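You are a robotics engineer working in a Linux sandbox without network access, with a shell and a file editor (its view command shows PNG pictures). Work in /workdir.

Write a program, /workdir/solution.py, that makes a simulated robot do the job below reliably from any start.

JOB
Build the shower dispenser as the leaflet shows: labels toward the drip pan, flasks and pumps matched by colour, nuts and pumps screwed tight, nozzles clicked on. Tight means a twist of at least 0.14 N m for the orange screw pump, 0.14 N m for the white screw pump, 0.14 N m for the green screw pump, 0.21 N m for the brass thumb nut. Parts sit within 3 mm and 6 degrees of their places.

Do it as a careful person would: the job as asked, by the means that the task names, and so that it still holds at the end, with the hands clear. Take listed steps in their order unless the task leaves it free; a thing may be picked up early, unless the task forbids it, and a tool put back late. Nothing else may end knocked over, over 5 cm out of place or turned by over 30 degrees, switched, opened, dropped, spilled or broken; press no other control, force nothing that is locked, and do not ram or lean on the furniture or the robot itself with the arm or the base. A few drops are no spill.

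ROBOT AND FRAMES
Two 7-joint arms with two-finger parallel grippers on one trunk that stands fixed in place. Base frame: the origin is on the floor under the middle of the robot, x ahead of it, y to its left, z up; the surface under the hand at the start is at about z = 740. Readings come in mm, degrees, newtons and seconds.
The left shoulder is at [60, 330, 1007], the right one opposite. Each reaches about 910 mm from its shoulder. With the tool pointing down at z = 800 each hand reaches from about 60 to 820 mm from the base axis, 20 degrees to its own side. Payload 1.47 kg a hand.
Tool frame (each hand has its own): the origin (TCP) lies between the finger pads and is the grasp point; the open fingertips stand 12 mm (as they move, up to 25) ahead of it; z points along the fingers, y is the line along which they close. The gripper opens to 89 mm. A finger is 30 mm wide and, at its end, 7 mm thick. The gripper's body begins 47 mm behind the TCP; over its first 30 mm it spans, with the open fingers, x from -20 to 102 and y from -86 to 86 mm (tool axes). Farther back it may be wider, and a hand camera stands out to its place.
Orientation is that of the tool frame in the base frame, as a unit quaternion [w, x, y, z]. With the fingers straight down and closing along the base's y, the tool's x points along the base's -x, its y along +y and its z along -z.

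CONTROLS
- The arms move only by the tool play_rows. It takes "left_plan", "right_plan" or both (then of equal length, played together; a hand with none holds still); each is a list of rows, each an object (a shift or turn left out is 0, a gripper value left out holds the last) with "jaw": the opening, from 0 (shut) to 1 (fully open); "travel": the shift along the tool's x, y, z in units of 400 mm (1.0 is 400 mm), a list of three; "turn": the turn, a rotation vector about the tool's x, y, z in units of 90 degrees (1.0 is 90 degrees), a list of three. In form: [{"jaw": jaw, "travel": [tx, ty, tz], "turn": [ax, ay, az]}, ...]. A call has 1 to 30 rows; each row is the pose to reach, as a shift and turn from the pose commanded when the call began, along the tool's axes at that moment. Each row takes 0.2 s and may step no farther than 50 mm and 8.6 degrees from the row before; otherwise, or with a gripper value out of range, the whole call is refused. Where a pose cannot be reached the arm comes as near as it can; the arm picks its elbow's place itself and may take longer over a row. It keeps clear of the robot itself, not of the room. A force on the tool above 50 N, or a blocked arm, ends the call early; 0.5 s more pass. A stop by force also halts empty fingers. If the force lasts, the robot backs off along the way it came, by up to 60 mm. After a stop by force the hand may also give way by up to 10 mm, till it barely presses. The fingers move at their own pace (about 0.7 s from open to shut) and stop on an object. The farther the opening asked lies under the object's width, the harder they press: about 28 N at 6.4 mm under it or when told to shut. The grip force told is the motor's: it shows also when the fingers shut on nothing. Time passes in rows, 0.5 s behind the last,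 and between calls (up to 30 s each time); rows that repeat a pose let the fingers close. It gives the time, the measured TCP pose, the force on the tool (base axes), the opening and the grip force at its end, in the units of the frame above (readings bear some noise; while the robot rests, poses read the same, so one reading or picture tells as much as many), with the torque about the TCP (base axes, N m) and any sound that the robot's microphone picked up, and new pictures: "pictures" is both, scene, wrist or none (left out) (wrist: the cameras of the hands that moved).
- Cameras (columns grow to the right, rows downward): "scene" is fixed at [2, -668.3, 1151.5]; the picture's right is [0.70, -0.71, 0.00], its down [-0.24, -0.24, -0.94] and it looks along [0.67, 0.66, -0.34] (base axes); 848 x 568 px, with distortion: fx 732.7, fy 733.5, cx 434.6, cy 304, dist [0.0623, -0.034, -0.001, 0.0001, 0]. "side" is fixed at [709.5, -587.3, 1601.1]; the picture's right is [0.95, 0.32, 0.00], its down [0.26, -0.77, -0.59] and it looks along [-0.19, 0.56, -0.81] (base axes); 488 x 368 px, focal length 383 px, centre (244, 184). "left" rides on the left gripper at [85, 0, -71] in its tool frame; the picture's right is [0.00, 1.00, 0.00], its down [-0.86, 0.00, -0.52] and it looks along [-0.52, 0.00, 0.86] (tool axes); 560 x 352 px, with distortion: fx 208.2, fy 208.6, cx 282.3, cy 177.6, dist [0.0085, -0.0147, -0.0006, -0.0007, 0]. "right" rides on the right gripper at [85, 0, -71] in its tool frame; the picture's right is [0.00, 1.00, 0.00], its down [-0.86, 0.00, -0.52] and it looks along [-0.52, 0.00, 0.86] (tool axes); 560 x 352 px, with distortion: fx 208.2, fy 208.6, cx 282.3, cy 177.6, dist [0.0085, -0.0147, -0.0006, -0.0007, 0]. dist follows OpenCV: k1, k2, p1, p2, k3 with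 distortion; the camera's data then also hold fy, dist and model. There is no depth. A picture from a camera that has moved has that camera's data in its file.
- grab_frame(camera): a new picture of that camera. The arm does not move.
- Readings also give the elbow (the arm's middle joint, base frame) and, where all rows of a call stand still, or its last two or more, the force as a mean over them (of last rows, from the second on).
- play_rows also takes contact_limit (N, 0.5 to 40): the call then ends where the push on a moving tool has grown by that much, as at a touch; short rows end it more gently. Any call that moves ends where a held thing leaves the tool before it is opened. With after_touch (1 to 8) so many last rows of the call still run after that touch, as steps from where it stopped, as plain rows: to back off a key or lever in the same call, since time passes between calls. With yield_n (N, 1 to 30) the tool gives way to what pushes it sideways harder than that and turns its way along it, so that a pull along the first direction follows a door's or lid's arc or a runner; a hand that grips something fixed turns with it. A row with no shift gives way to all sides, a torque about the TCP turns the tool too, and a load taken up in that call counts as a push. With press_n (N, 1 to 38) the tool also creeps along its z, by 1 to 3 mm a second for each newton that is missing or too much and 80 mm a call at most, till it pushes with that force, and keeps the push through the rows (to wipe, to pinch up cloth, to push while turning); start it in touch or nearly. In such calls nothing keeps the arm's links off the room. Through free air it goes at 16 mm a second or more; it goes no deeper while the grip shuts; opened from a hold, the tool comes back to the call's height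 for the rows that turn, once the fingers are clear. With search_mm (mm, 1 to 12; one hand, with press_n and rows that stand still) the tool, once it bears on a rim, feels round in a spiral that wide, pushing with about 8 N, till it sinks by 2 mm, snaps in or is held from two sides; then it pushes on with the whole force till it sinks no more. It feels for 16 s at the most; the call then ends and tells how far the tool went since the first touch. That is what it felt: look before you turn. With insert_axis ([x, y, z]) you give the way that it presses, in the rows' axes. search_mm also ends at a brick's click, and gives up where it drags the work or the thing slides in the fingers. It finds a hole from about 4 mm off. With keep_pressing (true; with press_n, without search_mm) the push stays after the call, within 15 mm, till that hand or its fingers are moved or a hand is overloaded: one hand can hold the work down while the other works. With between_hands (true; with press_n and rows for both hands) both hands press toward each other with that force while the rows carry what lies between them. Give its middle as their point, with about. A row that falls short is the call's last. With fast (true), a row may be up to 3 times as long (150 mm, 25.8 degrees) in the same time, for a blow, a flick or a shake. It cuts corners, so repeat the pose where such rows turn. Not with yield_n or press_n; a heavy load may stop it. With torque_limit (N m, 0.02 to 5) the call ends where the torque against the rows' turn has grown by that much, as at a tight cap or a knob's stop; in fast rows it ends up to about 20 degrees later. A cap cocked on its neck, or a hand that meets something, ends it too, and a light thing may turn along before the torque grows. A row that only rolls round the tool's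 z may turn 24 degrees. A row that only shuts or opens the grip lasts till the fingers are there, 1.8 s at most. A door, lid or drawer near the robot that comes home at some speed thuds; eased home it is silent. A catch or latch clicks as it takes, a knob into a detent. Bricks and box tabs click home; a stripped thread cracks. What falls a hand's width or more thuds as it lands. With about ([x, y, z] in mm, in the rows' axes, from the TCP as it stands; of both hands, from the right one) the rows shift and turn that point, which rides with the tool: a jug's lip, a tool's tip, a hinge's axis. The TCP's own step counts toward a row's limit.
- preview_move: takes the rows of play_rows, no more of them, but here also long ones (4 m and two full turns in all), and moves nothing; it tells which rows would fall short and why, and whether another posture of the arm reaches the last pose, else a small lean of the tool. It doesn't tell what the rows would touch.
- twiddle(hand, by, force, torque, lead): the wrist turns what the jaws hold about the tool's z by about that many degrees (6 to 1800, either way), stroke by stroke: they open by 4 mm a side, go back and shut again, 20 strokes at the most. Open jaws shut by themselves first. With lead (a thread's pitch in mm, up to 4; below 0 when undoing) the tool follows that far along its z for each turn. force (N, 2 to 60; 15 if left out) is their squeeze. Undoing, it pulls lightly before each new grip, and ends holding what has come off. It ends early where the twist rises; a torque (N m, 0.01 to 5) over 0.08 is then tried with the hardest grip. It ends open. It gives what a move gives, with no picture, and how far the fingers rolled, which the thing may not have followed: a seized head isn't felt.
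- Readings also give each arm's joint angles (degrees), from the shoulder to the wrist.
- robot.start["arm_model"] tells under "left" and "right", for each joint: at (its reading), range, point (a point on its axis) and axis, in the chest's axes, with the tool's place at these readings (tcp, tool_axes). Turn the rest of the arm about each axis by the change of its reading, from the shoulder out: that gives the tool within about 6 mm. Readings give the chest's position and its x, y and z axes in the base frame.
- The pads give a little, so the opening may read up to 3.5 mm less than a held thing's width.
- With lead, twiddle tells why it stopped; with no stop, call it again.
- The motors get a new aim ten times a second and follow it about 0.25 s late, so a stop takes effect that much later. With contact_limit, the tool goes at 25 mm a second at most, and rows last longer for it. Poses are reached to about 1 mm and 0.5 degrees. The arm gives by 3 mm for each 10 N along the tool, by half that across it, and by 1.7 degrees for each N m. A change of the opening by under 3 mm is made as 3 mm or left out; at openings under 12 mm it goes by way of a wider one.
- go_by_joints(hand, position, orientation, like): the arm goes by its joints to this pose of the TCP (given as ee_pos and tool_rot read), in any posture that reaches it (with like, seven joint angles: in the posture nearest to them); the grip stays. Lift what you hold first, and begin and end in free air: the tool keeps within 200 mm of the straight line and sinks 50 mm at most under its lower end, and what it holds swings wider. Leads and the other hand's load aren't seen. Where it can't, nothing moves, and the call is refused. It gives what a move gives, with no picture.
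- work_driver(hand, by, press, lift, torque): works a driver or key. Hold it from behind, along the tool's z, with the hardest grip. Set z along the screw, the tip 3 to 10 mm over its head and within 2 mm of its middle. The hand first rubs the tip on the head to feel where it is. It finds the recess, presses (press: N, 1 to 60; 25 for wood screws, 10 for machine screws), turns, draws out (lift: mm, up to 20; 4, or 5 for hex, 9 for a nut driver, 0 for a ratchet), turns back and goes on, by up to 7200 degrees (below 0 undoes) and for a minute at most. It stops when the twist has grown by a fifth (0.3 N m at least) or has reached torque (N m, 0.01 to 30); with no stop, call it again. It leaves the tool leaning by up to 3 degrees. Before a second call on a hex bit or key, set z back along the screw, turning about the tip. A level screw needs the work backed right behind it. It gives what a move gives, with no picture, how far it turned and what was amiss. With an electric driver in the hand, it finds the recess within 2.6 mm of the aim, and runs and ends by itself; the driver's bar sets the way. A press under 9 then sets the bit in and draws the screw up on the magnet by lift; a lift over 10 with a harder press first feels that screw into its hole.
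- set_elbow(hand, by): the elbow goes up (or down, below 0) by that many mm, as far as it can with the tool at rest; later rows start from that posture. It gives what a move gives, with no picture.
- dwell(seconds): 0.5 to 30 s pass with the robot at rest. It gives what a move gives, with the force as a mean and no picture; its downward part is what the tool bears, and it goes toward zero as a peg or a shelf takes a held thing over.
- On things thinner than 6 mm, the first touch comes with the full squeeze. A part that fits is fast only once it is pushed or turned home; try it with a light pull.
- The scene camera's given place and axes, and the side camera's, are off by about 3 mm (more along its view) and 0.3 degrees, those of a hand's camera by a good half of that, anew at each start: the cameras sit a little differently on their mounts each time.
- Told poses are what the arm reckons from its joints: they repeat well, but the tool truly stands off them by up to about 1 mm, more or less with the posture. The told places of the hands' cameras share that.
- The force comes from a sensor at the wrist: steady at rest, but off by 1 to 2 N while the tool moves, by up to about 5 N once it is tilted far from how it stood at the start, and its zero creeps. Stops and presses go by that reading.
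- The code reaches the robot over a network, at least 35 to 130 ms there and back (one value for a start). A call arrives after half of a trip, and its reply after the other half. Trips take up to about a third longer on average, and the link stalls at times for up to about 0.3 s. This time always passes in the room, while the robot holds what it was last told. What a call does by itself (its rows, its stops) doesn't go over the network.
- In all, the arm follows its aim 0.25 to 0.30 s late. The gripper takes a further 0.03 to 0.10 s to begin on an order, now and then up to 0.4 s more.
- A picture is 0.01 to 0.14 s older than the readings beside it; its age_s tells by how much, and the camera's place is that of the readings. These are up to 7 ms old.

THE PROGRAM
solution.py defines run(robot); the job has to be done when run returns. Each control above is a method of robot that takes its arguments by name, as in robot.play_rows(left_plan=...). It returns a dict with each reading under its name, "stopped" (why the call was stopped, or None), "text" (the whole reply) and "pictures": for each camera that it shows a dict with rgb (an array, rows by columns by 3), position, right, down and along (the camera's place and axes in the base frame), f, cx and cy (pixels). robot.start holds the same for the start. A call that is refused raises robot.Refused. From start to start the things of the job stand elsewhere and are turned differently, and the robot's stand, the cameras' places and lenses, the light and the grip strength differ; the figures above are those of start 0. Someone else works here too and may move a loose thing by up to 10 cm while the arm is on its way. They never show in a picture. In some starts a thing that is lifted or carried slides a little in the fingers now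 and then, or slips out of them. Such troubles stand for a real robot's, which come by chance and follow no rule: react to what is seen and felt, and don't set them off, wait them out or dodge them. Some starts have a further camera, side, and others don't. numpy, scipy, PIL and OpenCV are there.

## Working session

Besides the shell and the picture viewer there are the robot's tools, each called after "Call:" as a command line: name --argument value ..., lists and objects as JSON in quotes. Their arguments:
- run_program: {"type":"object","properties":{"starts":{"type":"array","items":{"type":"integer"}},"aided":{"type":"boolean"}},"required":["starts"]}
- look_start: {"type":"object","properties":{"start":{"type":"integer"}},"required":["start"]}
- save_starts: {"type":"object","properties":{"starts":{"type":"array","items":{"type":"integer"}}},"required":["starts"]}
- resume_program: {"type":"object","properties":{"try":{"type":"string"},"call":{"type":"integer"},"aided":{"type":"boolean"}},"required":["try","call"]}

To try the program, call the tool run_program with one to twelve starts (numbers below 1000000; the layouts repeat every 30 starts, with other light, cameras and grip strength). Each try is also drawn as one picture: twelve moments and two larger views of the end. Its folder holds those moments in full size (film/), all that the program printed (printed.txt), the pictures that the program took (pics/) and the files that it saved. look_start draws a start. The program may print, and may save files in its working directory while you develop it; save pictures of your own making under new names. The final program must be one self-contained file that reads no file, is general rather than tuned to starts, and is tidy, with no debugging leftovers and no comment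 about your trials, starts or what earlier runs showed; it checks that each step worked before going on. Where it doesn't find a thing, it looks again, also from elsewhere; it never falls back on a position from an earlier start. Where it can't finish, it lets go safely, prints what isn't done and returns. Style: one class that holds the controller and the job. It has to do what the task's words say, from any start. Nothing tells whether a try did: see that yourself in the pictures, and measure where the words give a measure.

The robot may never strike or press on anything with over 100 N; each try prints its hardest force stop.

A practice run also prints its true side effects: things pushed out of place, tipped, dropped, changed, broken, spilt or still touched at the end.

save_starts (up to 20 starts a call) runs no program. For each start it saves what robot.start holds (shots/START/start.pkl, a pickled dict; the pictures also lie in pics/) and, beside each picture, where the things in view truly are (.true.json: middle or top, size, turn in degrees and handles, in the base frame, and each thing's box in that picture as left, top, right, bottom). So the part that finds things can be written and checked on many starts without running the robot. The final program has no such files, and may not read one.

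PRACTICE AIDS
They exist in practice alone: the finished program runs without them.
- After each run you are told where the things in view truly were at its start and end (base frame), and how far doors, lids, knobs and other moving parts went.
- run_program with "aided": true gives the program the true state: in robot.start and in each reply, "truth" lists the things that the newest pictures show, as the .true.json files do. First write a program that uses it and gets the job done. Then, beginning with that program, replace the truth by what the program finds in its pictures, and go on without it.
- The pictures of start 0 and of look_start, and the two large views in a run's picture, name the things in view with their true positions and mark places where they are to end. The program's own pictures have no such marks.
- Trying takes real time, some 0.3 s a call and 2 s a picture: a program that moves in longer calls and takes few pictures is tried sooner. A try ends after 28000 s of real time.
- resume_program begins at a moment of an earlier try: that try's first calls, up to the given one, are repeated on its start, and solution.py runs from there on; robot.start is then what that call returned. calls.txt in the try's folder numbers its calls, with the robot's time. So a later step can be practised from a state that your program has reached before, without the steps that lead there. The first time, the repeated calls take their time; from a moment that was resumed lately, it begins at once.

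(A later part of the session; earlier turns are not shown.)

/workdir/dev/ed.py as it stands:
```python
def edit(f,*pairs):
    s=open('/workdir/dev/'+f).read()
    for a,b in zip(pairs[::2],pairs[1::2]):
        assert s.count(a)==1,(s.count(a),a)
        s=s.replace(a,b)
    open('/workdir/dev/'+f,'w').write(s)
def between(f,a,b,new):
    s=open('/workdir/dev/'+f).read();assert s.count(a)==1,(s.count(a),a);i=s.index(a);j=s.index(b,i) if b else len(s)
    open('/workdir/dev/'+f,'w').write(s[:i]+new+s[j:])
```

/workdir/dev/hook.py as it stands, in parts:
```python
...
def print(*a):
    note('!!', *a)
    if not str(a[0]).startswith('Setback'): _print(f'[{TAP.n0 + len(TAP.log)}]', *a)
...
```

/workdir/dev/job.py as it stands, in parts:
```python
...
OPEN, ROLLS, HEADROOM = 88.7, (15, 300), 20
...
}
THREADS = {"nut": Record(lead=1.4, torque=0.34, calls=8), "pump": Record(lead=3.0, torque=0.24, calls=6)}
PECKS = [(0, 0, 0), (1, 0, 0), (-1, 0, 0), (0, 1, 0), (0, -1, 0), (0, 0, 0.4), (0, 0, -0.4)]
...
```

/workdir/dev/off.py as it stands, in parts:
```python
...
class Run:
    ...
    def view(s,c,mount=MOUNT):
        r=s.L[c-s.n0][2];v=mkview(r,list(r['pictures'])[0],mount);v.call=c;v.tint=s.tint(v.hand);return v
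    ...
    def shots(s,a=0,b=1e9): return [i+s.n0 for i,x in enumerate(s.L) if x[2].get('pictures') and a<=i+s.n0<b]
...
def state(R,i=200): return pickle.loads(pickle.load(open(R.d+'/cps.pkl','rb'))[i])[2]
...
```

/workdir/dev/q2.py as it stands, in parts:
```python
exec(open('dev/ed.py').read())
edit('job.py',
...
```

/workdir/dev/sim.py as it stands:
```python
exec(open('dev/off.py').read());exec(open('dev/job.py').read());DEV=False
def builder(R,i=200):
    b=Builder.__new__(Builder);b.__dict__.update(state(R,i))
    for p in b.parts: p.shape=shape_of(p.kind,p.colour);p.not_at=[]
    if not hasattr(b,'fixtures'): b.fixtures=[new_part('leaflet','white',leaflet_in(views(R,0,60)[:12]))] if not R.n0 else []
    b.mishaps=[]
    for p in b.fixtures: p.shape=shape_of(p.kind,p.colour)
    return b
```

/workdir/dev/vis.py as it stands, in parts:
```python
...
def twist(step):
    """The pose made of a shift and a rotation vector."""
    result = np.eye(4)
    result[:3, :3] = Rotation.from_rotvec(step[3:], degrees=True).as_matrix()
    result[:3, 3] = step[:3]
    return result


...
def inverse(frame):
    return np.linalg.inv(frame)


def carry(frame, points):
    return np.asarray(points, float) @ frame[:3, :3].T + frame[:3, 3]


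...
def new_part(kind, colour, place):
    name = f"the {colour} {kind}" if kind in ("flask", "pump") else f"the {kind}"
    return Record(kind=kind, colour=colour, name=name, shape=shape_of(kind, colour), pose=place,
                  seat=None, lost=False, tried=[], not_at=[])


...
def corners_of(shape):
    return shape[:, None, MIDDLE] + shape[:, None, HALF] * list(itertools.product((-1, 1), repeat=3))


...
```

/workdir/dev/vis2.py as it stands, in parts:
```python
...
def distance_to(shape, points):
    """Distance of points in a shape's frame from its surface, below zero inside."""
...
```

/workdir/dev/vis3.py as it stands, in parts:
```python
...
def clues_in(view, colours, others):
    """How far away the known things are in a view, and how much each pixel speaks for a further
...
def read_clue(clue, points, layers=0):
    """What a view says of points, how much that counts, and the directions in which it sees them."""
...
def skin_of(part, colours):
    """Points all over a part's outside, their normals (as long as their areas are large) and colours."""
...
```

View /workdir/v/a.png

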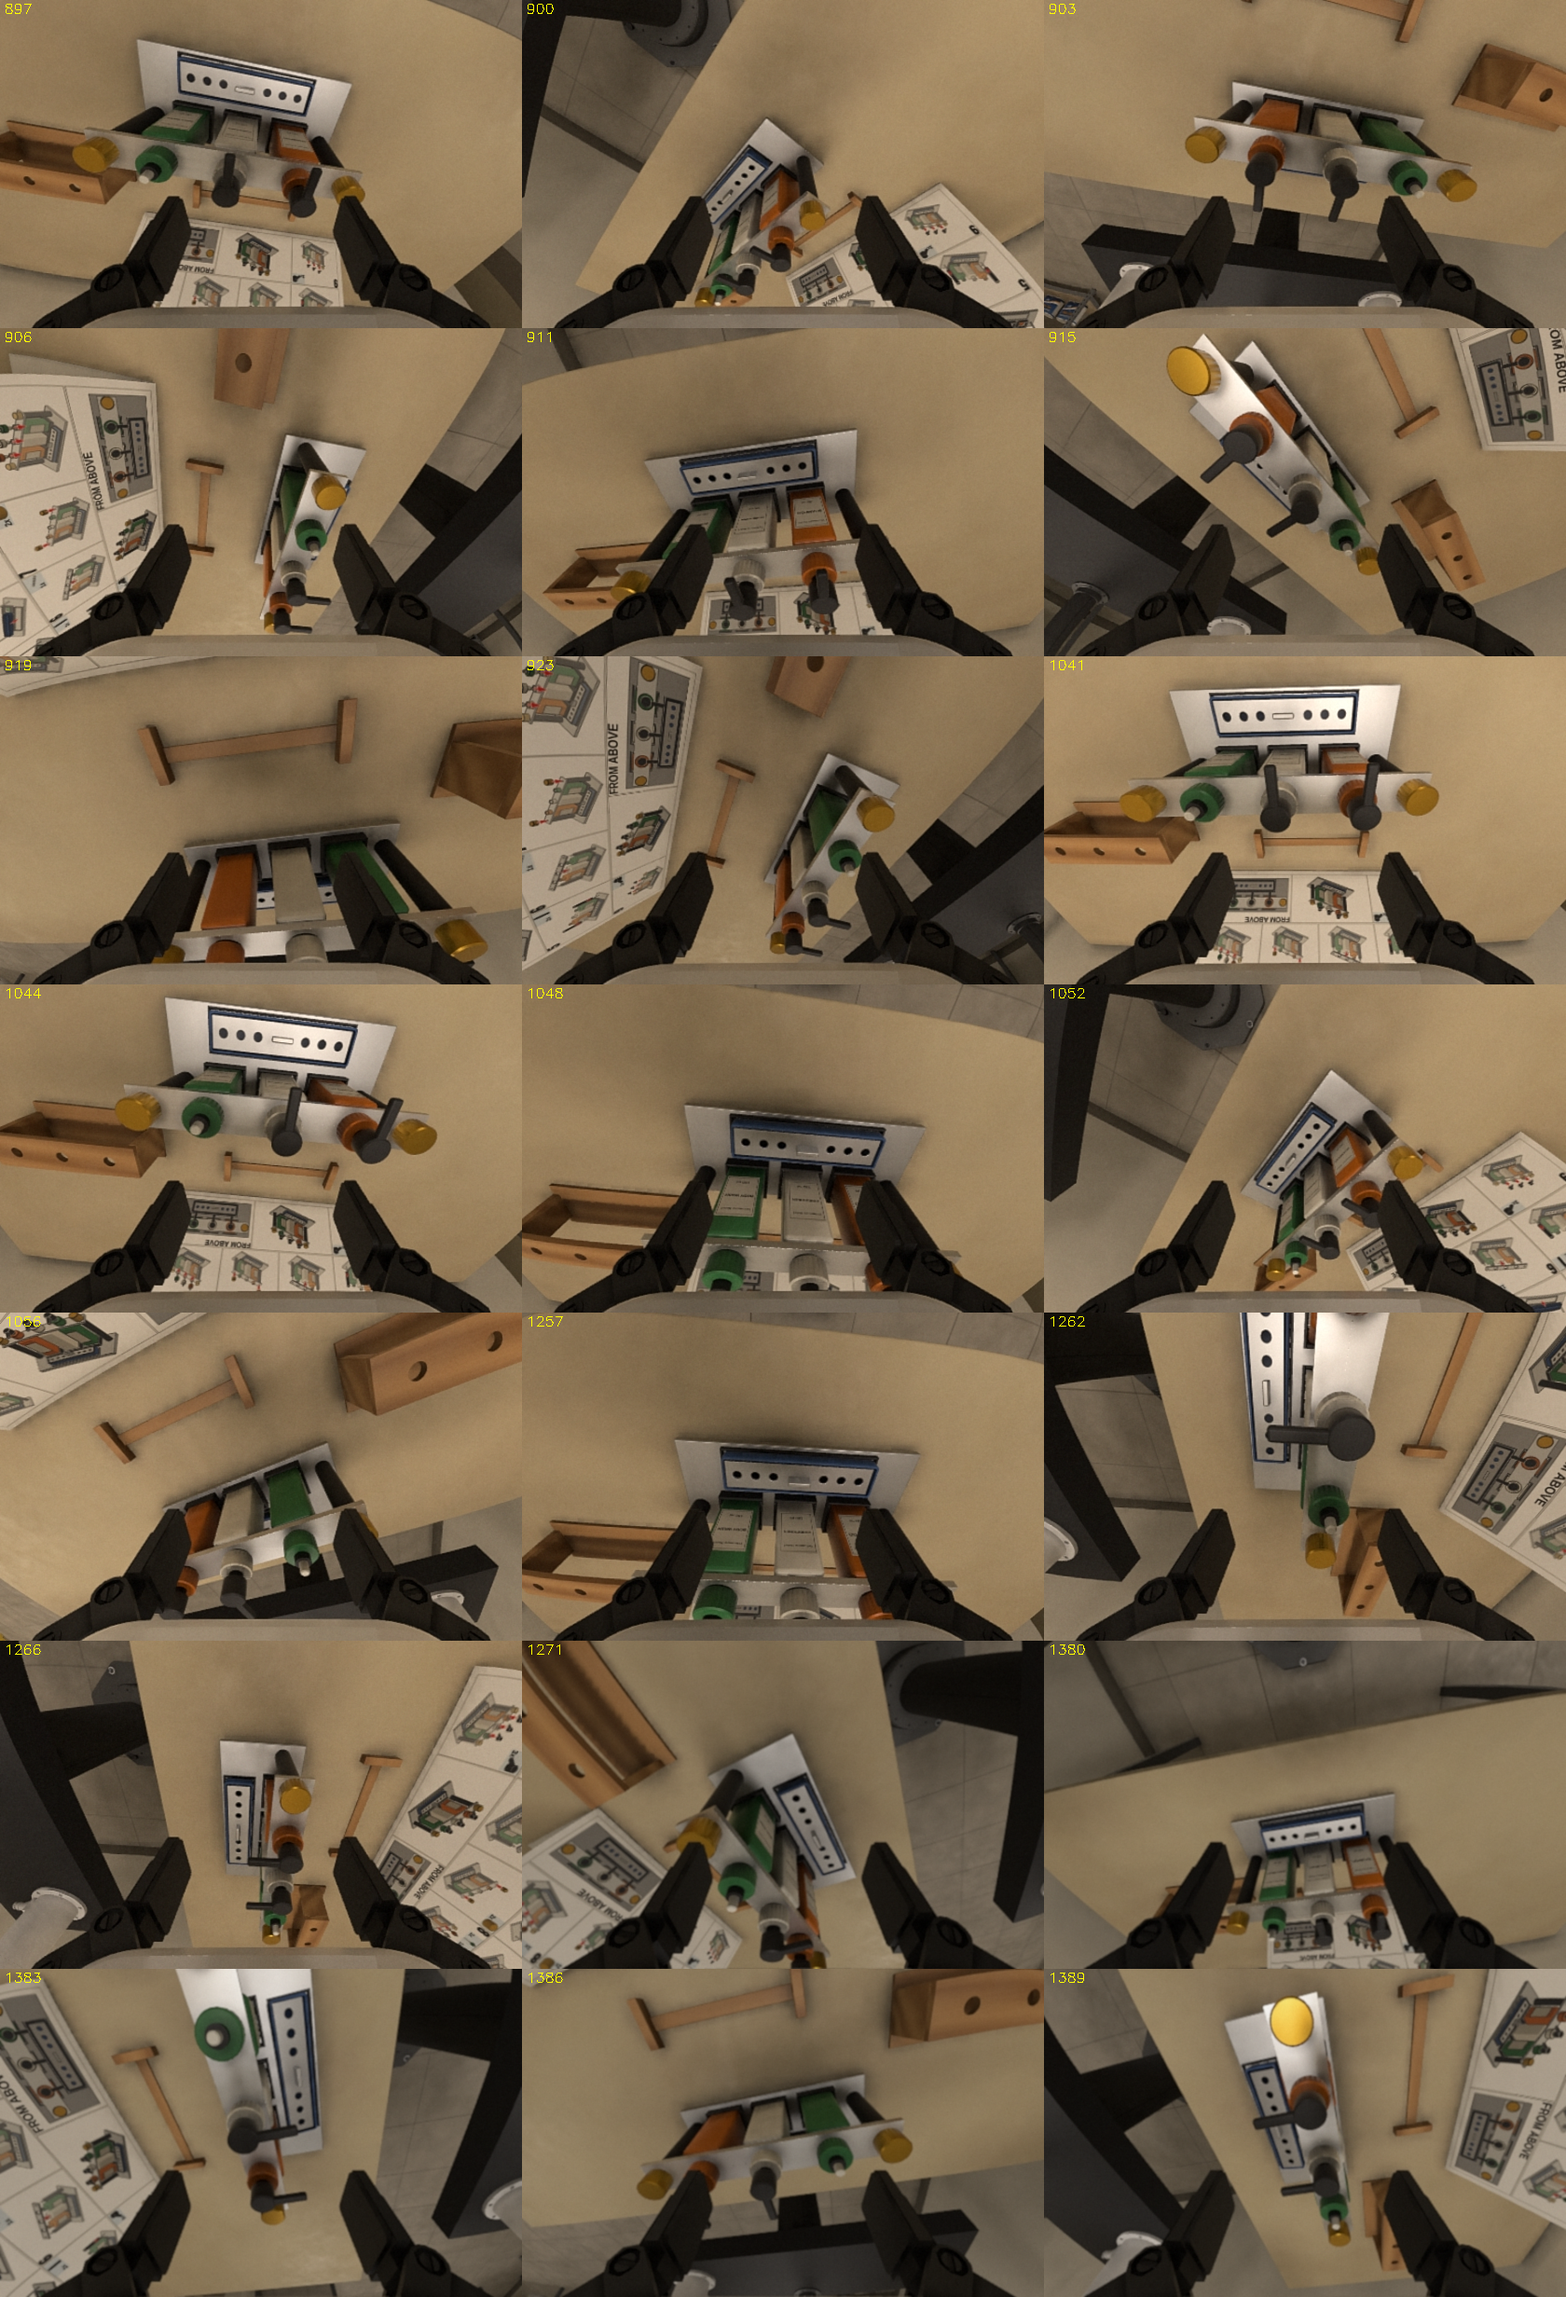

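```bash
cd /workdir
cat dev/tfind.py; cat dev/hook.py; grep -n "def colour_share" -A22 dev/vis*.py; grep -n "def new_part" -A12 dev/vis*.py; grep -n "def views_of" -A22 dev/vis*.py
```

```text
# regression: replay the first-stage locate of each successful find.  tfind.py RUN...
exec(open('dev/sim.py').read())
import re
note=lambda *a:None
for n in sys.argv[1:]:
    R=Run(n);lines=open(R.d+'/notes.txt').read().split('\n');last=None;st=state(R)
    for l in lines:
        m=re.match(r'\[(\d+)\]\s+spot',l)
        if m: last=int(m[1])
        m=re.match(r'\[(\d+)\] found (.*?) \((.*?)\) (\d+) \[(.*?)\] ([\d.]+)',l)
        if not m or float(m[6])<.5 or last is None: continue
        F=[f for f in R.F if f[0]==last]
        if not F: continue
        mid=np.array(m[5].split(),float);calls={v[0] for f in F for v in f[6]};S=R.shots(0,last)
        S=S[-4:] if min(calls)>=S[-4:][0] else S[-12:]
        V=[R.view(c) for c in S]
        for v in V: v.mount=st['mounts'][v.hand]
        f=F[0];p=new_part(f[1],f[2],f[3]);O=[new_part(*o) for o in f[7]]
        t=time.time();q=locate(p,V,O);d=np.linalg.norm(middle_of(p)-mid)
        print(n,last,m[2][4:],f'tilt {m[4]}/{tilt_of(p.pose):.0f} d{d:.1f} q{q:.2f}/{m[6]} {time.time()-t:.0f}s','BAD'*int(d>8),flush=True);last=None


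# ---- dev only
import pickle, base64, traceback, time, zlib
np.set_printoptions(suppress=True, linewidth=200, precision=2)
DEV = True; NOTES = []; TAP = None
def note(*a): NOTES.append(f'[{TAP.n0 + len(TAP.log)}] ' + ' '.join(str(x) for x in a))
_print = print
def print(*a):
    note('!!', *a)
    if not str(a[0]).startswith('Setback'): _print(f'[{TAP.n0 + len(TAP.log)}]', *a)
def show(f):
    s = step_of(f); return '(%.1f %.1f %.1f|%.1f %.1f %.1f)' % tuple(s)
def extra(r):
    return ' | '.join(l[:400] for l in r['text'].split('\n') if l and not l.startswith(('left_', 'right_', 'chest', 'clock', 'left joints', 'right joints')))
class Tap:
    def __init__(s, robot): s.r, s.start, s.log, s.n0 = robot, robot.start, [], 0
    def __getattr__(s, n):
        f = getattr(s.r, n)
        if not callable(f) or n == 'Refused': return f
        def g(**k):
            r = f(**k); d = dict(r)
            d['pictures'] = {h: {**p, 'rgb': cv2.imencode('.png', np.asarray(p['rgb']))[1]} for h, p in r.get('pictures', {}).items()}
            s.log.append((n, k, d)); return r
        return g
FITS = []; _fit = fit
def fit(part, views, others, freedoms):
    before = part.pose; q = _fit(part, views, others, freedoms)
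    FITS.append((TAP.n0 + len(TAP.log), part.kind, part.colour, before, part.pose, q, [(v.call, v.mount) for v in views], [(o.kind, o.colour, o.pose) for o in others if o is not part], freedoms))
    return q
LASTVIEW = [None]; _look = Builder.look
def look(self):
    v = _look(self); v.call = TAP.n0 + len(TAP.log) - 1; LASTVIEW[0] = v; return v
Builder.look = look
def run(robot):
    global TAP
    tap = TAP = Tap(robot); b = Builder(tap); first = 0; cps = {}
    def cp(i):
        for p in b.parts:
            if p is not b.held: p.first_view = p.last_view = None
        cps[i] = pickle.dumps((i, tap.n0 + len(tap.log), {k: v for k, v in b.__dict__.items() if k not in ('robot', 'now')}))
    try:
        if STATE:
            first, tap.n0, st = pickle.loads(zlib.decompress(base64.b64decode(STATE))); b.__dict__.update(st); first = FIRST if FIRST >= 0 else first
            for p in b.parts: p.shape = shape_of(p.kind, p.colour); p.not_at = []; b.__dict__.setdefault('fixtures', [])
            for p in b.fixtures: p.shape = shape_of(p.kind, p.colour)
        else:
            b.survey()
        if EXTRA: exec(EXTRA, globals(), dict(b=b, robot=tap, cp=cp))
        for i, step in enumerate(b.steps()):
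            if i < first: continue
            cp(i)
            if i >= LAST: break
            note(f'== step {i} {step[0]} {step[1]} t={b.now.get("clock")} cpu={time.process_time():.0f}')
            if not b.persist(b.install, *step): print('FAILED step', i); break
        else:
            b.persist(b.review); b.withdraw(); print('all done')
    except (Exception, SystemExit):
        note(traceback.format_exc()); print(traceback.format_exc()[-160:])
    cp(200)
    open('notes.txt', 'w').write('\n'.join(NOTES) + '\n')
    pickle.dump(cps, open('cps.pkl', 'wb')); pickle.dump((tap.log, FITS, tap.n0), open('log.pkl', 'wb'))
dev/vis2.py:132:def colour_share(part, views, others):
dev/vis2.py-133-    """The share of the part's visible surface that shows its colour (nan if it is hidden)."""
dev/vis2.py-134-    own = has_colour(part.shape, part.colour)
dev/vis2.py-135-    spread = np.random.default_rng(0).uniform(-0.8, 0.8, (120, 1, 3))
dev/vis2.py-136-    points = carry(part.pose, (part.shape[own, MIDDLE] + spread * part.shape[own, HALF]).reshape(-1, 3))
dev/vis2.py-137-    shown = []
dev/vis2.py-138-    for view in views:
dev/vis2.py-139-        camera = view.tool @ view.mount
dev/vis2.py-140-        local = carry(inverse(camera), points)
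dev/vis2.py-141-        owner = cast(scenery(view, part, others), camera[:3, 3], unit(points - camera[:3, 3]))[2]
dev/vis2.py-142-        masks, pixels = colour_masks(view), project(view, local)[None]
dev/vis2.py-143-        seen = in_picture(view, local) & (owner[:, 0] == 0) & (pick_pixels(masks[None], pixels)[0] > 0.9)
dev/vis2.py-144-        shown += list(pick_pixels(masks[part.colour], pixels)[0][seen][own[owner[seen, 1]]])
dev/vis2.py-145-    return np.mean(shown) if len(shown) > 0.25 * len(points) else np.nan
dev/vis2.py-146-
dev/vis2.py-147-
dev/vis2.py-148-def search(part, views, others, foot=0.0):
dev/vis2.py-149-    """Looks for the part all over the table; gives it the best pose and tells how well that fits."""
dev/vis2.py-150-    places, best = likely_places(part, views, foot, others, 3), (0.0, 0.0, part.pose)
dev/vis2.py-151-    for (score, place), turn in itertools.product(places, (0, 30, 60) if part.kind == "flask" else [0]):
dev/vis2.py-152-        if score > 0.5 * places[0][0]:
dev/vis2.py-153-            part.pose = place @ pose(yaw=turn)
dev/vis2.py-154-            quality = fit(part, views_of(part, views, 4), others, on_table(part))
dev/vis.py:123:def new_part(kind, colour, place):
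dev/vis.py-124-    name = f"the {colour} {kind}" if kind in ("flask", "pump") else f"the {kind}"
dev/vis.py-125-    return Record(kind=kind, colour=colour, name=name, shape=shape_of(kind, colour), pose=place,
dev/vis.py-126-                  seat=None, lost=False, tried=[], not_at=[])
dev/vis.py-127-
dev/vis.py-128-
dev/vis.py-129-def varied(record, **changes):
dev/vis.py-130-    return Record(**{**vars(record), **changes})
dev/vis.py-131-
dev/vis.py-132-
dev/vis.py-133-def has_colour(shape, colour):
dev/vis.py-134-    return (shape[:, COLOUR] == np.log(COLOURS[colour])).all(1)
dev/vis.py-135-
dev/vis2.py:120:def views_of(part, views, count, others=()):
dev/vis2.py-121-    """The views that show the part best."""
dev/vis2.py-122-    def distance(view):
dev/vis2.py-123-        camera = view.tool @ view.mount
dev/vis2.py-124-        middle = carry(inverse(camera), middle_of(part))
dev/vis2.py-125-        if not in_picture(view, middle, 12):
dev/vis2.py-126-            return np.inf
dev/vis2.py-127-        free = pick_pixels(colour_masks(view)[None], project(view, middle)[None, None]).item()
dev/vis2.py-128-        return np.linalg.norm(middle) + 300 * (1 - free) + 400 * hidden_share(part, camera[:3, 3], others)
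dev/vis2.py-129-    return [view for view in sorted(views, key=distance)[:count] if distance(view) < np.inf]
dev/vis2.py-130-
dev/vis2.py-131-
dev/vis2.py-132-def colour_share(part, views, others):
dev/vis2.py-133-    """The share of the part's visible surface that shows its colour (nan if it is hidden)."""
dev/vis2.py-134-    own = has_colour(part.shape, part.colour)
dev/vis2.py-135-    spread = np.random.default_rng(0).uniform(-0.8, 0.8, (120, 1, 3))
dev/vis2.py-136-    points = carry(part.pose, (part.shape[own, MIDDLE] + spread * part.shape[own, HALF]).reshape(-1, 3))
dev/vis2.py-137-    shown = []
dev/vis2.py-138-    for view in views:
dev/vis2.py-139-        camera = view.tool @ view.mount
dev/vis2.py-140-        local = carry(inverse(camera), points)
dev/vis2.py-141-        owner = cast(scenery(view, part, others), camera[:3, 3], unit(points - camera[:3, 3]))[2]
dev/vis2.py-142-        masks, pixels = colour_masks(view), project(view, local)[None]
```

```bash
cd /workdir && cat > dev/tphant.py <<'E'
# for every 'found' note: overlap with known things and clue support
exec(open('dev/sim.py').read())
import re
note=lambda *a:None
for n in sys.argv[1:]:
  for d in sorted(glob.glob('runs/'+n)):
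    try: R=Run(d[5:]);lines=open(R.d+'/notes.txt').read().split('\n');st=state(R)
    except Exception as e: continue
    for l in lines:
        m=re.match(r'\[(\d+)\] found (.*?) \((.*?)\) (\d+) \[(.*?)\] ([\d.]+)',l)
        if not m: continue
        c=int(m[1]);F=[f for f in R.F if f[0]==c]
        if not F: continue
        P=twist(np.array(m[3].replace('|',' ').split(),float))
        kind=m[2].split()[-1];f=[f for f in F if f[1]==kind]
        if not f: continue
        f=f[0];p=new_part(f[1],f[2],P);O=[new_part(*o) for o in f[7]]
        V=[R.view(c) for c in R.shots(0,c)[-4:]]
        for v in V: v.mount=st['mounts'][v.hand]
        colours=[p.colour]+["black","white"]*(p.kind=="pump")
        pts,nor,lay=skin_of(p,colours);W=carry(P,pts);N=nor@P[:3,:3].T;a=b=0
        for v in V:
            cl=clues_in(v,colours,O);said,w,rays=read_clue(cl,W[None],lay)
            k=w*(-(N@cl.camera[:3,:3]*rays).sum(-1)).clip(0);a+=(said*k).sum();b+=k.sum()
        dist=np.min([distance_to(o.shape,carry(inverse(o.pose),W)) for o in O if o.kind!='leaflet'],0)
        print(d[5:].replace('_start','/'),c,m[2][4:].replace(' ','_'),'t',m[4],np.array(m[5].split(),float).round().astype(int),'q',m[6],f'sup {a/(b+1e-9):.2f} area {b:.0f} in {(dist<-1).mean():.2f} min {dist.min():.1f}',flush=True)
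E
OMP_NUM_THREADS=1 timeout 570 python3 dev/tphant.py '038_*' '037_*' '036_*' '034_*' '033_*' '031_*' > /tmp/ph.txt 2>&1; wc -l /tmp/ph.txt; awk '{for(i=1;i<=NF;i++) if($i=="sup") s=$(i+1); for(i=1;i<=NF;i++) if($i=="in") n=$(i+1); if(s<0.45||n>0.02) print}' /tmp/ph.txt
```

```text
152 /tmp/ph.txt
038/68 369 white_flask t 0 [641 223 793] q 0.53 sup 0.38 area 36012 in 0.00 min 36.9
038/68 436 white_flask t 0 [642 225 793] q 0.65 sup 0.37 area 33135 in 0.00 min 36.4
038/68 502 white_flask t 0 [644 227 793] q 0.6 sup 0.37 area 29277 in 0.00 min 37.2
038/68 570 white_flask t 0 [648 233 793] q 0.6 sup 0.43 area 29168 in 0.00 min 38.9
038/68 637 white_flask t 0 [647 234 793] q 0.52 sup 0.29 area 28112 in 0.00 min 38.8
038/68 704 white_flask t 0 [646 244 793] q 0.61 sup 0.38 area 33513 in 0.00 min 28.9
038/74 769 nozzle t 142 [582 -68 764] q 0.38 sup 0.30 area 1719 in 0.23 min -5.8
038/74 820 nozzle t 127 [578   0 755] q 0.55 sup 0.18 area 1873 in 0.27 min -5.8
038/74 856 nozzle t 33 [577   4 756] q 0.44 sup 0.27 area 1882 in 0.34 min -5.9
038/74 887 nozzle t 85 [579  -1 769] q 0.53 sup 0.12 area 1803 in 0.03 min -1.7
038/74 924 nozzle t 80 [596   0 770] q 0.41 sup -0.19 area 1837 in 0.01 min -1.2
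038/74 974 nozzle t 92 [575  -3 751] q 0.44 sup 0.22 area 1188 in 0.42 min -5.8
038/74 1010 nozzle t 85 [582 -66 769] q 0.37 sup 0.24 area 1678 in 0.02 min -1.5
038/74 1057 nozzle t 151 [552 -49 775] q 0.71 sup 0.35 area 1459 in 0.42 min -15.4
038/74 1090 nozzle t 0 [561 -67 770] q 0.34 sup 0.22 area 1702 in 0.22 min -8.5
038/74 1137 nozzle t 92 [552 -50 775] q 0.49 sup 0.43 area 1473 in 0.34 min -13.6
038/74 1179 nozzle t 96 [548 -48 772] q 0.72 sup 0.31 area 1488 in 0.29 min -11.4
038/74 1223 nozzle t 92 [562 -64 774] q 0.3 sup 0.18 area 1750 in 0.08 min -3.6
038/74 1272 nozzle t 89 [551 -49 770] q 0.91 sup 0.37 area 1570 in 0.41 min -13.4
038/74 1315 nozzle t 60 [550 -65 785] q 0.37 sup 0.21 area 2432 in 0.05 min -2.4
038/74 1365 nozzle t 89 [551 -49 768] q 0.96 sup 0.31 area 1572 in 0.46 min -13.3
038/74 1409 nozzle t 147 [577 -66 759] q 0.45 sup 0.25 area 1670 in 0.25 min -6.5
038/74 1443 nozzle t 27 [ 583 -172  752] q 0.3 sup 0.32 area 2901 in 0.15 min -5.9
038/74 1497 nozzle t 179 [574 -67 754] q 0.42 sup 0.40 area 1866 in 0.38 min -5.9
038/75 130 orange_flask t 90 [685 162 762] q 0.52 sup 0.11 area 49649 in 0.00 min 5.9
036/58 1205 nozzle t 103 [570 -89 779] q 0.45 sup 0.43 area 2453 in 0.00 min -1.0
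036/58 1241 nozzle t 94 [567 -91 782] q 0.39 sup 0.43 area 3962 in 0.00 min 0.8
034/56 807 orange_pump t 89 [845   4 755] q 0.71 sup 0.08 area 2308 in 0.00 min 106.3
033/56 788 orange_pump t 91 [843   4 756] q 0.0 sup 0.22 area 1637 in 0.00 min 104.6
033/56 832 orange_pump t 89 [578  85 862] q 0.23 sup 0.04 area 10191 in 0.36 min -10.2
033/58 1155 nozzle t 98 [ 695 -212  756] q 0.14 sup -0.44 area 2712 in 0.26 min -5.1
033/58 1266 nozzle t 7 [568 -89 784] q 0.4 sup 0.36 area 3398 in 0.00 min 3.2
031/52 663 orange_pump t 92 [754 -36 755] q 0.65 sup 0.38 area 3536 in 0.00 min 9.6
031/54 64 white_flask t 0 [539 153 793] q 0.42 sup 0.39 area 46461 in 0.00 min 28.9
```

```bash
cd /workdir && cat dev/tplan.py; grep -n "HEADROOM" dev/*.py | grep -v job_old | cut -c1-150; grep -n "^AREA\|^CELL\|def cells_of" -A2 dev/vis*.py; cat dev/build.py; cat dev/drops.py
```

```text
# best plan effort per step for all layouts (truth poses, no preview)
exec(open('dev/sim.py').read())
note=lambda *a:None
for s in map(int,sys.argv[1:]):
    al={}
    for f in glob.glob(f'shots/{s}/pics/*.true.json'):
        for t in json.load(open(f))['things']: al[(t['name'],tuple(t['centre']))]=t
    b=Builder.__new__(Builder);b.hand='right';b.held=None;b.mishaps=[];b.parts=[];b.pockets=dict(orange=68,white=0,green=-68)
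    for t in al.values():
        n=t['name'];k='yoke' if 'yoke' in n else [k for k in OUTLINES if k in n][-1];x,y,z=t['centre'];a=t['yaw']+90
        if k=='nozzle': x+=14.5*np.cos(np.radians(a));y+=14.5*np.sin(np.radians(a))
        c={'flask':'orange' if 'shampoo' in n else 'white' if 'cond' in n else 'green','pump':n.split()[0],'pan':'blue','grid':'steel','yoke':'steel','nut':'brass'}.get(k,'black')
        p=new_part(k,c,pose(x,y,TABLE_Z+{'yoke':16,'pump':81.3}.get(k,0),a))
        if k=='base': b.base=p;b.parts.insert(0,p)
        else: b.parts.append(p)
    b.fixtures=[new_part('trestle','wood',pose(715,0,740)),new_part('rack','wood',pose(670,-300,740))];out=[]
    for k,c,seat in b.steps():
        L=b.loose(k,c)
        if not L: continue
        P=sum((b.plans(p,b.base.pose@seat,[0] if k=='nut' else PITCHES) for p in L),[]);P.sort(key=lambda p:p.effort)
        p=P[0].part if P else L[0];out.append(k[:2]+(f'{P[0].effort:.0f}' if P else f'--{len(b.holds(p))}'));p.seat=seat;p.pose=b.base.pose@seat
    print(s,' '.join(out),flush=True)
dev/job.py:7:OPEN, ROLLS, HEADROOM = 88.7, (15, 300), 20
dev/job.py:111:    return tops + HEADROOM
dev/job.py:346:        level = self.top() + depth + HEADROOM
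dev/job.py:602:        foot = top + HEADROOM - corners_of(part.shape)[..., 2].min() * (pitches != [0])
dev/job.py:691:                level = self.top() + HEADROOM + TUBE + hold.grasp[2, 3]
dev/vis2.py:6:AREA = np.stack(np.meshgrid(np.arange(320, 920, CELL), np.arange(-600, 600, CELL), indexing="ij"), -1)
dev/vis2.py-7-# Per kind: the heights at which its outline is looked for, and the period of its symmetry.
dev/vis2.py-8-OUTLINES = {
--
dev/vis2.py:15:def cells_of(points):
dev/vis2.py-16-    cells = np.rint((points[..., :2] - AREA[0, 0]) / CELL).astype(int).clip(0, np.array(AREA.shape[:2]) - 1)
dev/vis2.py-17-    return cells[..., 0], cells[..., 1]
# build.py [final] [from=RUN:STEP] [last=N] [extra=FILE]
import sys,pickle,base64,zlib,glob
a=dict(x.split('=') if '=' in x else (x,1) for x in sys.argv[1:])
s=''.join(open('/workdir/dev/'+f).read() for f in('vis.py','vis2.py','vis3.py','job.py'))
if 'final' in a:
    s=''.join(l for l in s.splitlines(True) if not l.rstrip().endswith('# dev'))
else:
    st=''
    if 'from' in a:
        r,i=a['from'].split(':');d=glob.glob(f'/workdir/runs/{r}')[0];c=pickle.load(open(d+'/cps.pkl','rb'))[int(i)]
        st=base64.b64encode(zlib.compress(c)).decode();print('resume',d,'call',pickle.loads(c)[1])
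    s+=open('/workdir/dev/hook.py').read()+f"STATE={st!r}\nLAST={a.get('last',99)}\nFIRST={a.get('first',-1)}\nEXTRA={open(a['extra']).read() if 'extra' in a else ''!r}\n"
open('/workdir/solution.py','w').write(s);compile(s,'s','exec')
# EXTRA: let go of parts on purpose during the carry, to test the recovery
import random
rng = random.Random(str(robot.start['left_ee_pos']) + str(robot.start['pictures']['scene']['position'] if 'scene' in robot.start.get('pictures', {}) else ''))
def patch(b, rng, P):
    convey, follow, install, st = b.convey, b.follow, b.install, dict(drop=False, inside=False, seen=[])
    def install2(kind, colour, seat):
        key = (kind, *seat[:3, 3])
        if key not in st['seen']: st['seen'].append(key); st['drop'] = rng.random() < P.get(kind, .5)
        return install(kind, colour, seat)
    def convey2(t):
        st['inside'] = True
        try: convey(t)
        finally: st['inside'] = False
    def follow2(rows, *a, **k):
        if not (st['inside'] and st['drop']): return follow(rows, *a, **k)
        st['drop'] = False; n = rng.randint(len(rows) // 3 + 1, len(rows)); part = b.held
        if n > 5: follow(rows[:n - 4])
        R = b.rows(rows[max(0, n - 4) if n > 5 else 0:n + 1]); R[max(0, len(R) - 3)]['jaw'] = min(1, (b.width() + 20) / OPEN)
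        b.now = b.robot.play_rows(**{b.hand + '_plan': R}); b.aim[b.hand] = b.tool()
        part.pose = b.tool() @ inverse(part.grasp); b.held, part.lost = None, True
        note('DROP', part.name, show(part.pose)); raise RuntimeError('test drop of ' + part.kind)
    Builder.install = lambda s, *a: install2(*a); Builder.convey = lambda s, t: convey2(t); Builder.follow = lambda s, *a, **k: follow2(*a, **k)
globals()['ATTEMPTS']=10
patch(b, rng, dict(flask=.35, sleeve=.4, pan=.4, grid=.4, yoke=.5, nut=.4, pump=.5, nozzle=.4))
```

```bash
cd /workdir && (OMP_NUM_THREADS=1 python3 dev/tplan.py $(seq 0 29) > /tmp/tp0.txt 2>&1 &) ; sleep 5; python3 - <<'E'
exec(open('dev/ed.py').read())
edit('job.py',
'''THREADS = {"nut"''','''SAGS = {"flask": 18, "sleeve": 18}  # tall parts can slide down between the pads by this much more than the headroom
THREADS = {"nut"''',
'''        foot = top + HEADROOM - corners_of(part.shape)[..., 2].min() * (pitches != [0])''',
'''        foot = top + HEADROOM + SAGS.get(part.kind, 0) - corners_of(part.shape)[..., 2].min() * (pitches != [0])''')
E
OMP_NUM_THREADS=1 timeout 560 python3 dev/tplan.py $(seq 0 29) > /tmp/tp1.txt 2>&1; paste <(cut -d' ' -f1,4-8 /tmp/tp0.txt) <(cut -d' ' -f4-8 /tmp/tp1.txt)
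```

```text
0 fl7 fl5 fl6 sl4 sl7	fl7 fl5 fl7 sl4 sl7
1 fl12 fl5 fl5 sl4 sl6	fl12 fl6 fl5 sl4 sl6
2 fl4 fl5 fl6 sl4 sl7	fl4 fl5 fl7 sl4 sl7
3 fl4 fl--102 fl--90 sl4 sl6	fl4 fl--102 fl--90 sl4 sl6
4 fl6 fl8 fl4 sl4 sl5	fl7 fl9 fl4 sl4 sl5
5 fl6 fl5 fl6 sl4 sl4	fl7 fl6 fl6 sl4 sl4
6 fl6 fl4 fl4 sl4 sl5	fl7 fl4 fl4 sl4 sl6
7 fl4 fl--87 fl6 sl4 sl6	fl4 fl--87 fl6 sl4 sl7
8 fl4 fl6 fl--120 sl4 sl7	fl4 fl6 fl--120 sl4 sl7
9 fl4 fl5 fl--77 sl4 sl6	fl4 fl5 fl--77 sl4 sl6
10 fl4 fl4 fl6 sl4 sl7	fl4 fl5 fl6 sl4 sl7
11 fl4 fl--73 fl6 sl4 sl5	fl4 fl--73 fl7 sl4 sl5
12 fl7 fl4 fl4 sl4 sl5	fl8 fl4 fl4 sl4 sl5
13 fl4 fl4 fl6 sl4 sl6	fl4 fl5 fl7 sl4 sl6
14 fl4 fl4 fl5 sl4 sl6	fl4 fl4 fl5 sl4 sl6
15 fl8 fl4 fl--37 sl4 sl6	fl10 fl4 fl--37 sl4 sl6
16 fl4 fl4 fl7 sl4 sl7	fl4 fl4 fl8 sl4 sl7
17 fl10 fl--15 fl6 sl4 sl9	fl12 fl--15 fl7 sl4 sl11
18 fl4 fl4 fl5 sl4 sl5	fl4 fl4 fl5 sl4 sl5
19 fl4 fl4 fl5 sl4 sl7	fl5 fl4 fl5 sl4 sl7
20 fl5 fl4 fl--38 sl4 sl5	fl7 fl4 fl--38 sl4 sl6
21 fl4 fl10 fl6 sl4 sl6	fl4 fl10 fl6 sl4 sl6
22 fl4 fl4 fl4 sl4 sl5	fl5 fl4 fl4 sl4 sl5
23 fl4 fl4 fl6 sl4 sl4	fl4 fl4 fl6 sl4 sl4
24 fl4 fl4 fl6 sl4 sl3	fl4 fl5 fl6 sl4 sl3
25 fl6 fl4 fl5 sl4 sl6	fl6 fl5 fl6 sl4 sl6
26 fl4 fl5 fl4 sl4 sl5	fl4 fl6 fl4 sl4 sl6
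27 fl4 fl4 fl5 sl4 sl5	fl4 fl4 fl5 sl4 sl5
28 fl4 fl4 fl6 sl4 sl4	fl4 fl4 fl6 sl4 sl4
29 fl7 fl4 fl5 sl4 sl6	fl7 fl4 fl5 sl4 sl7
```

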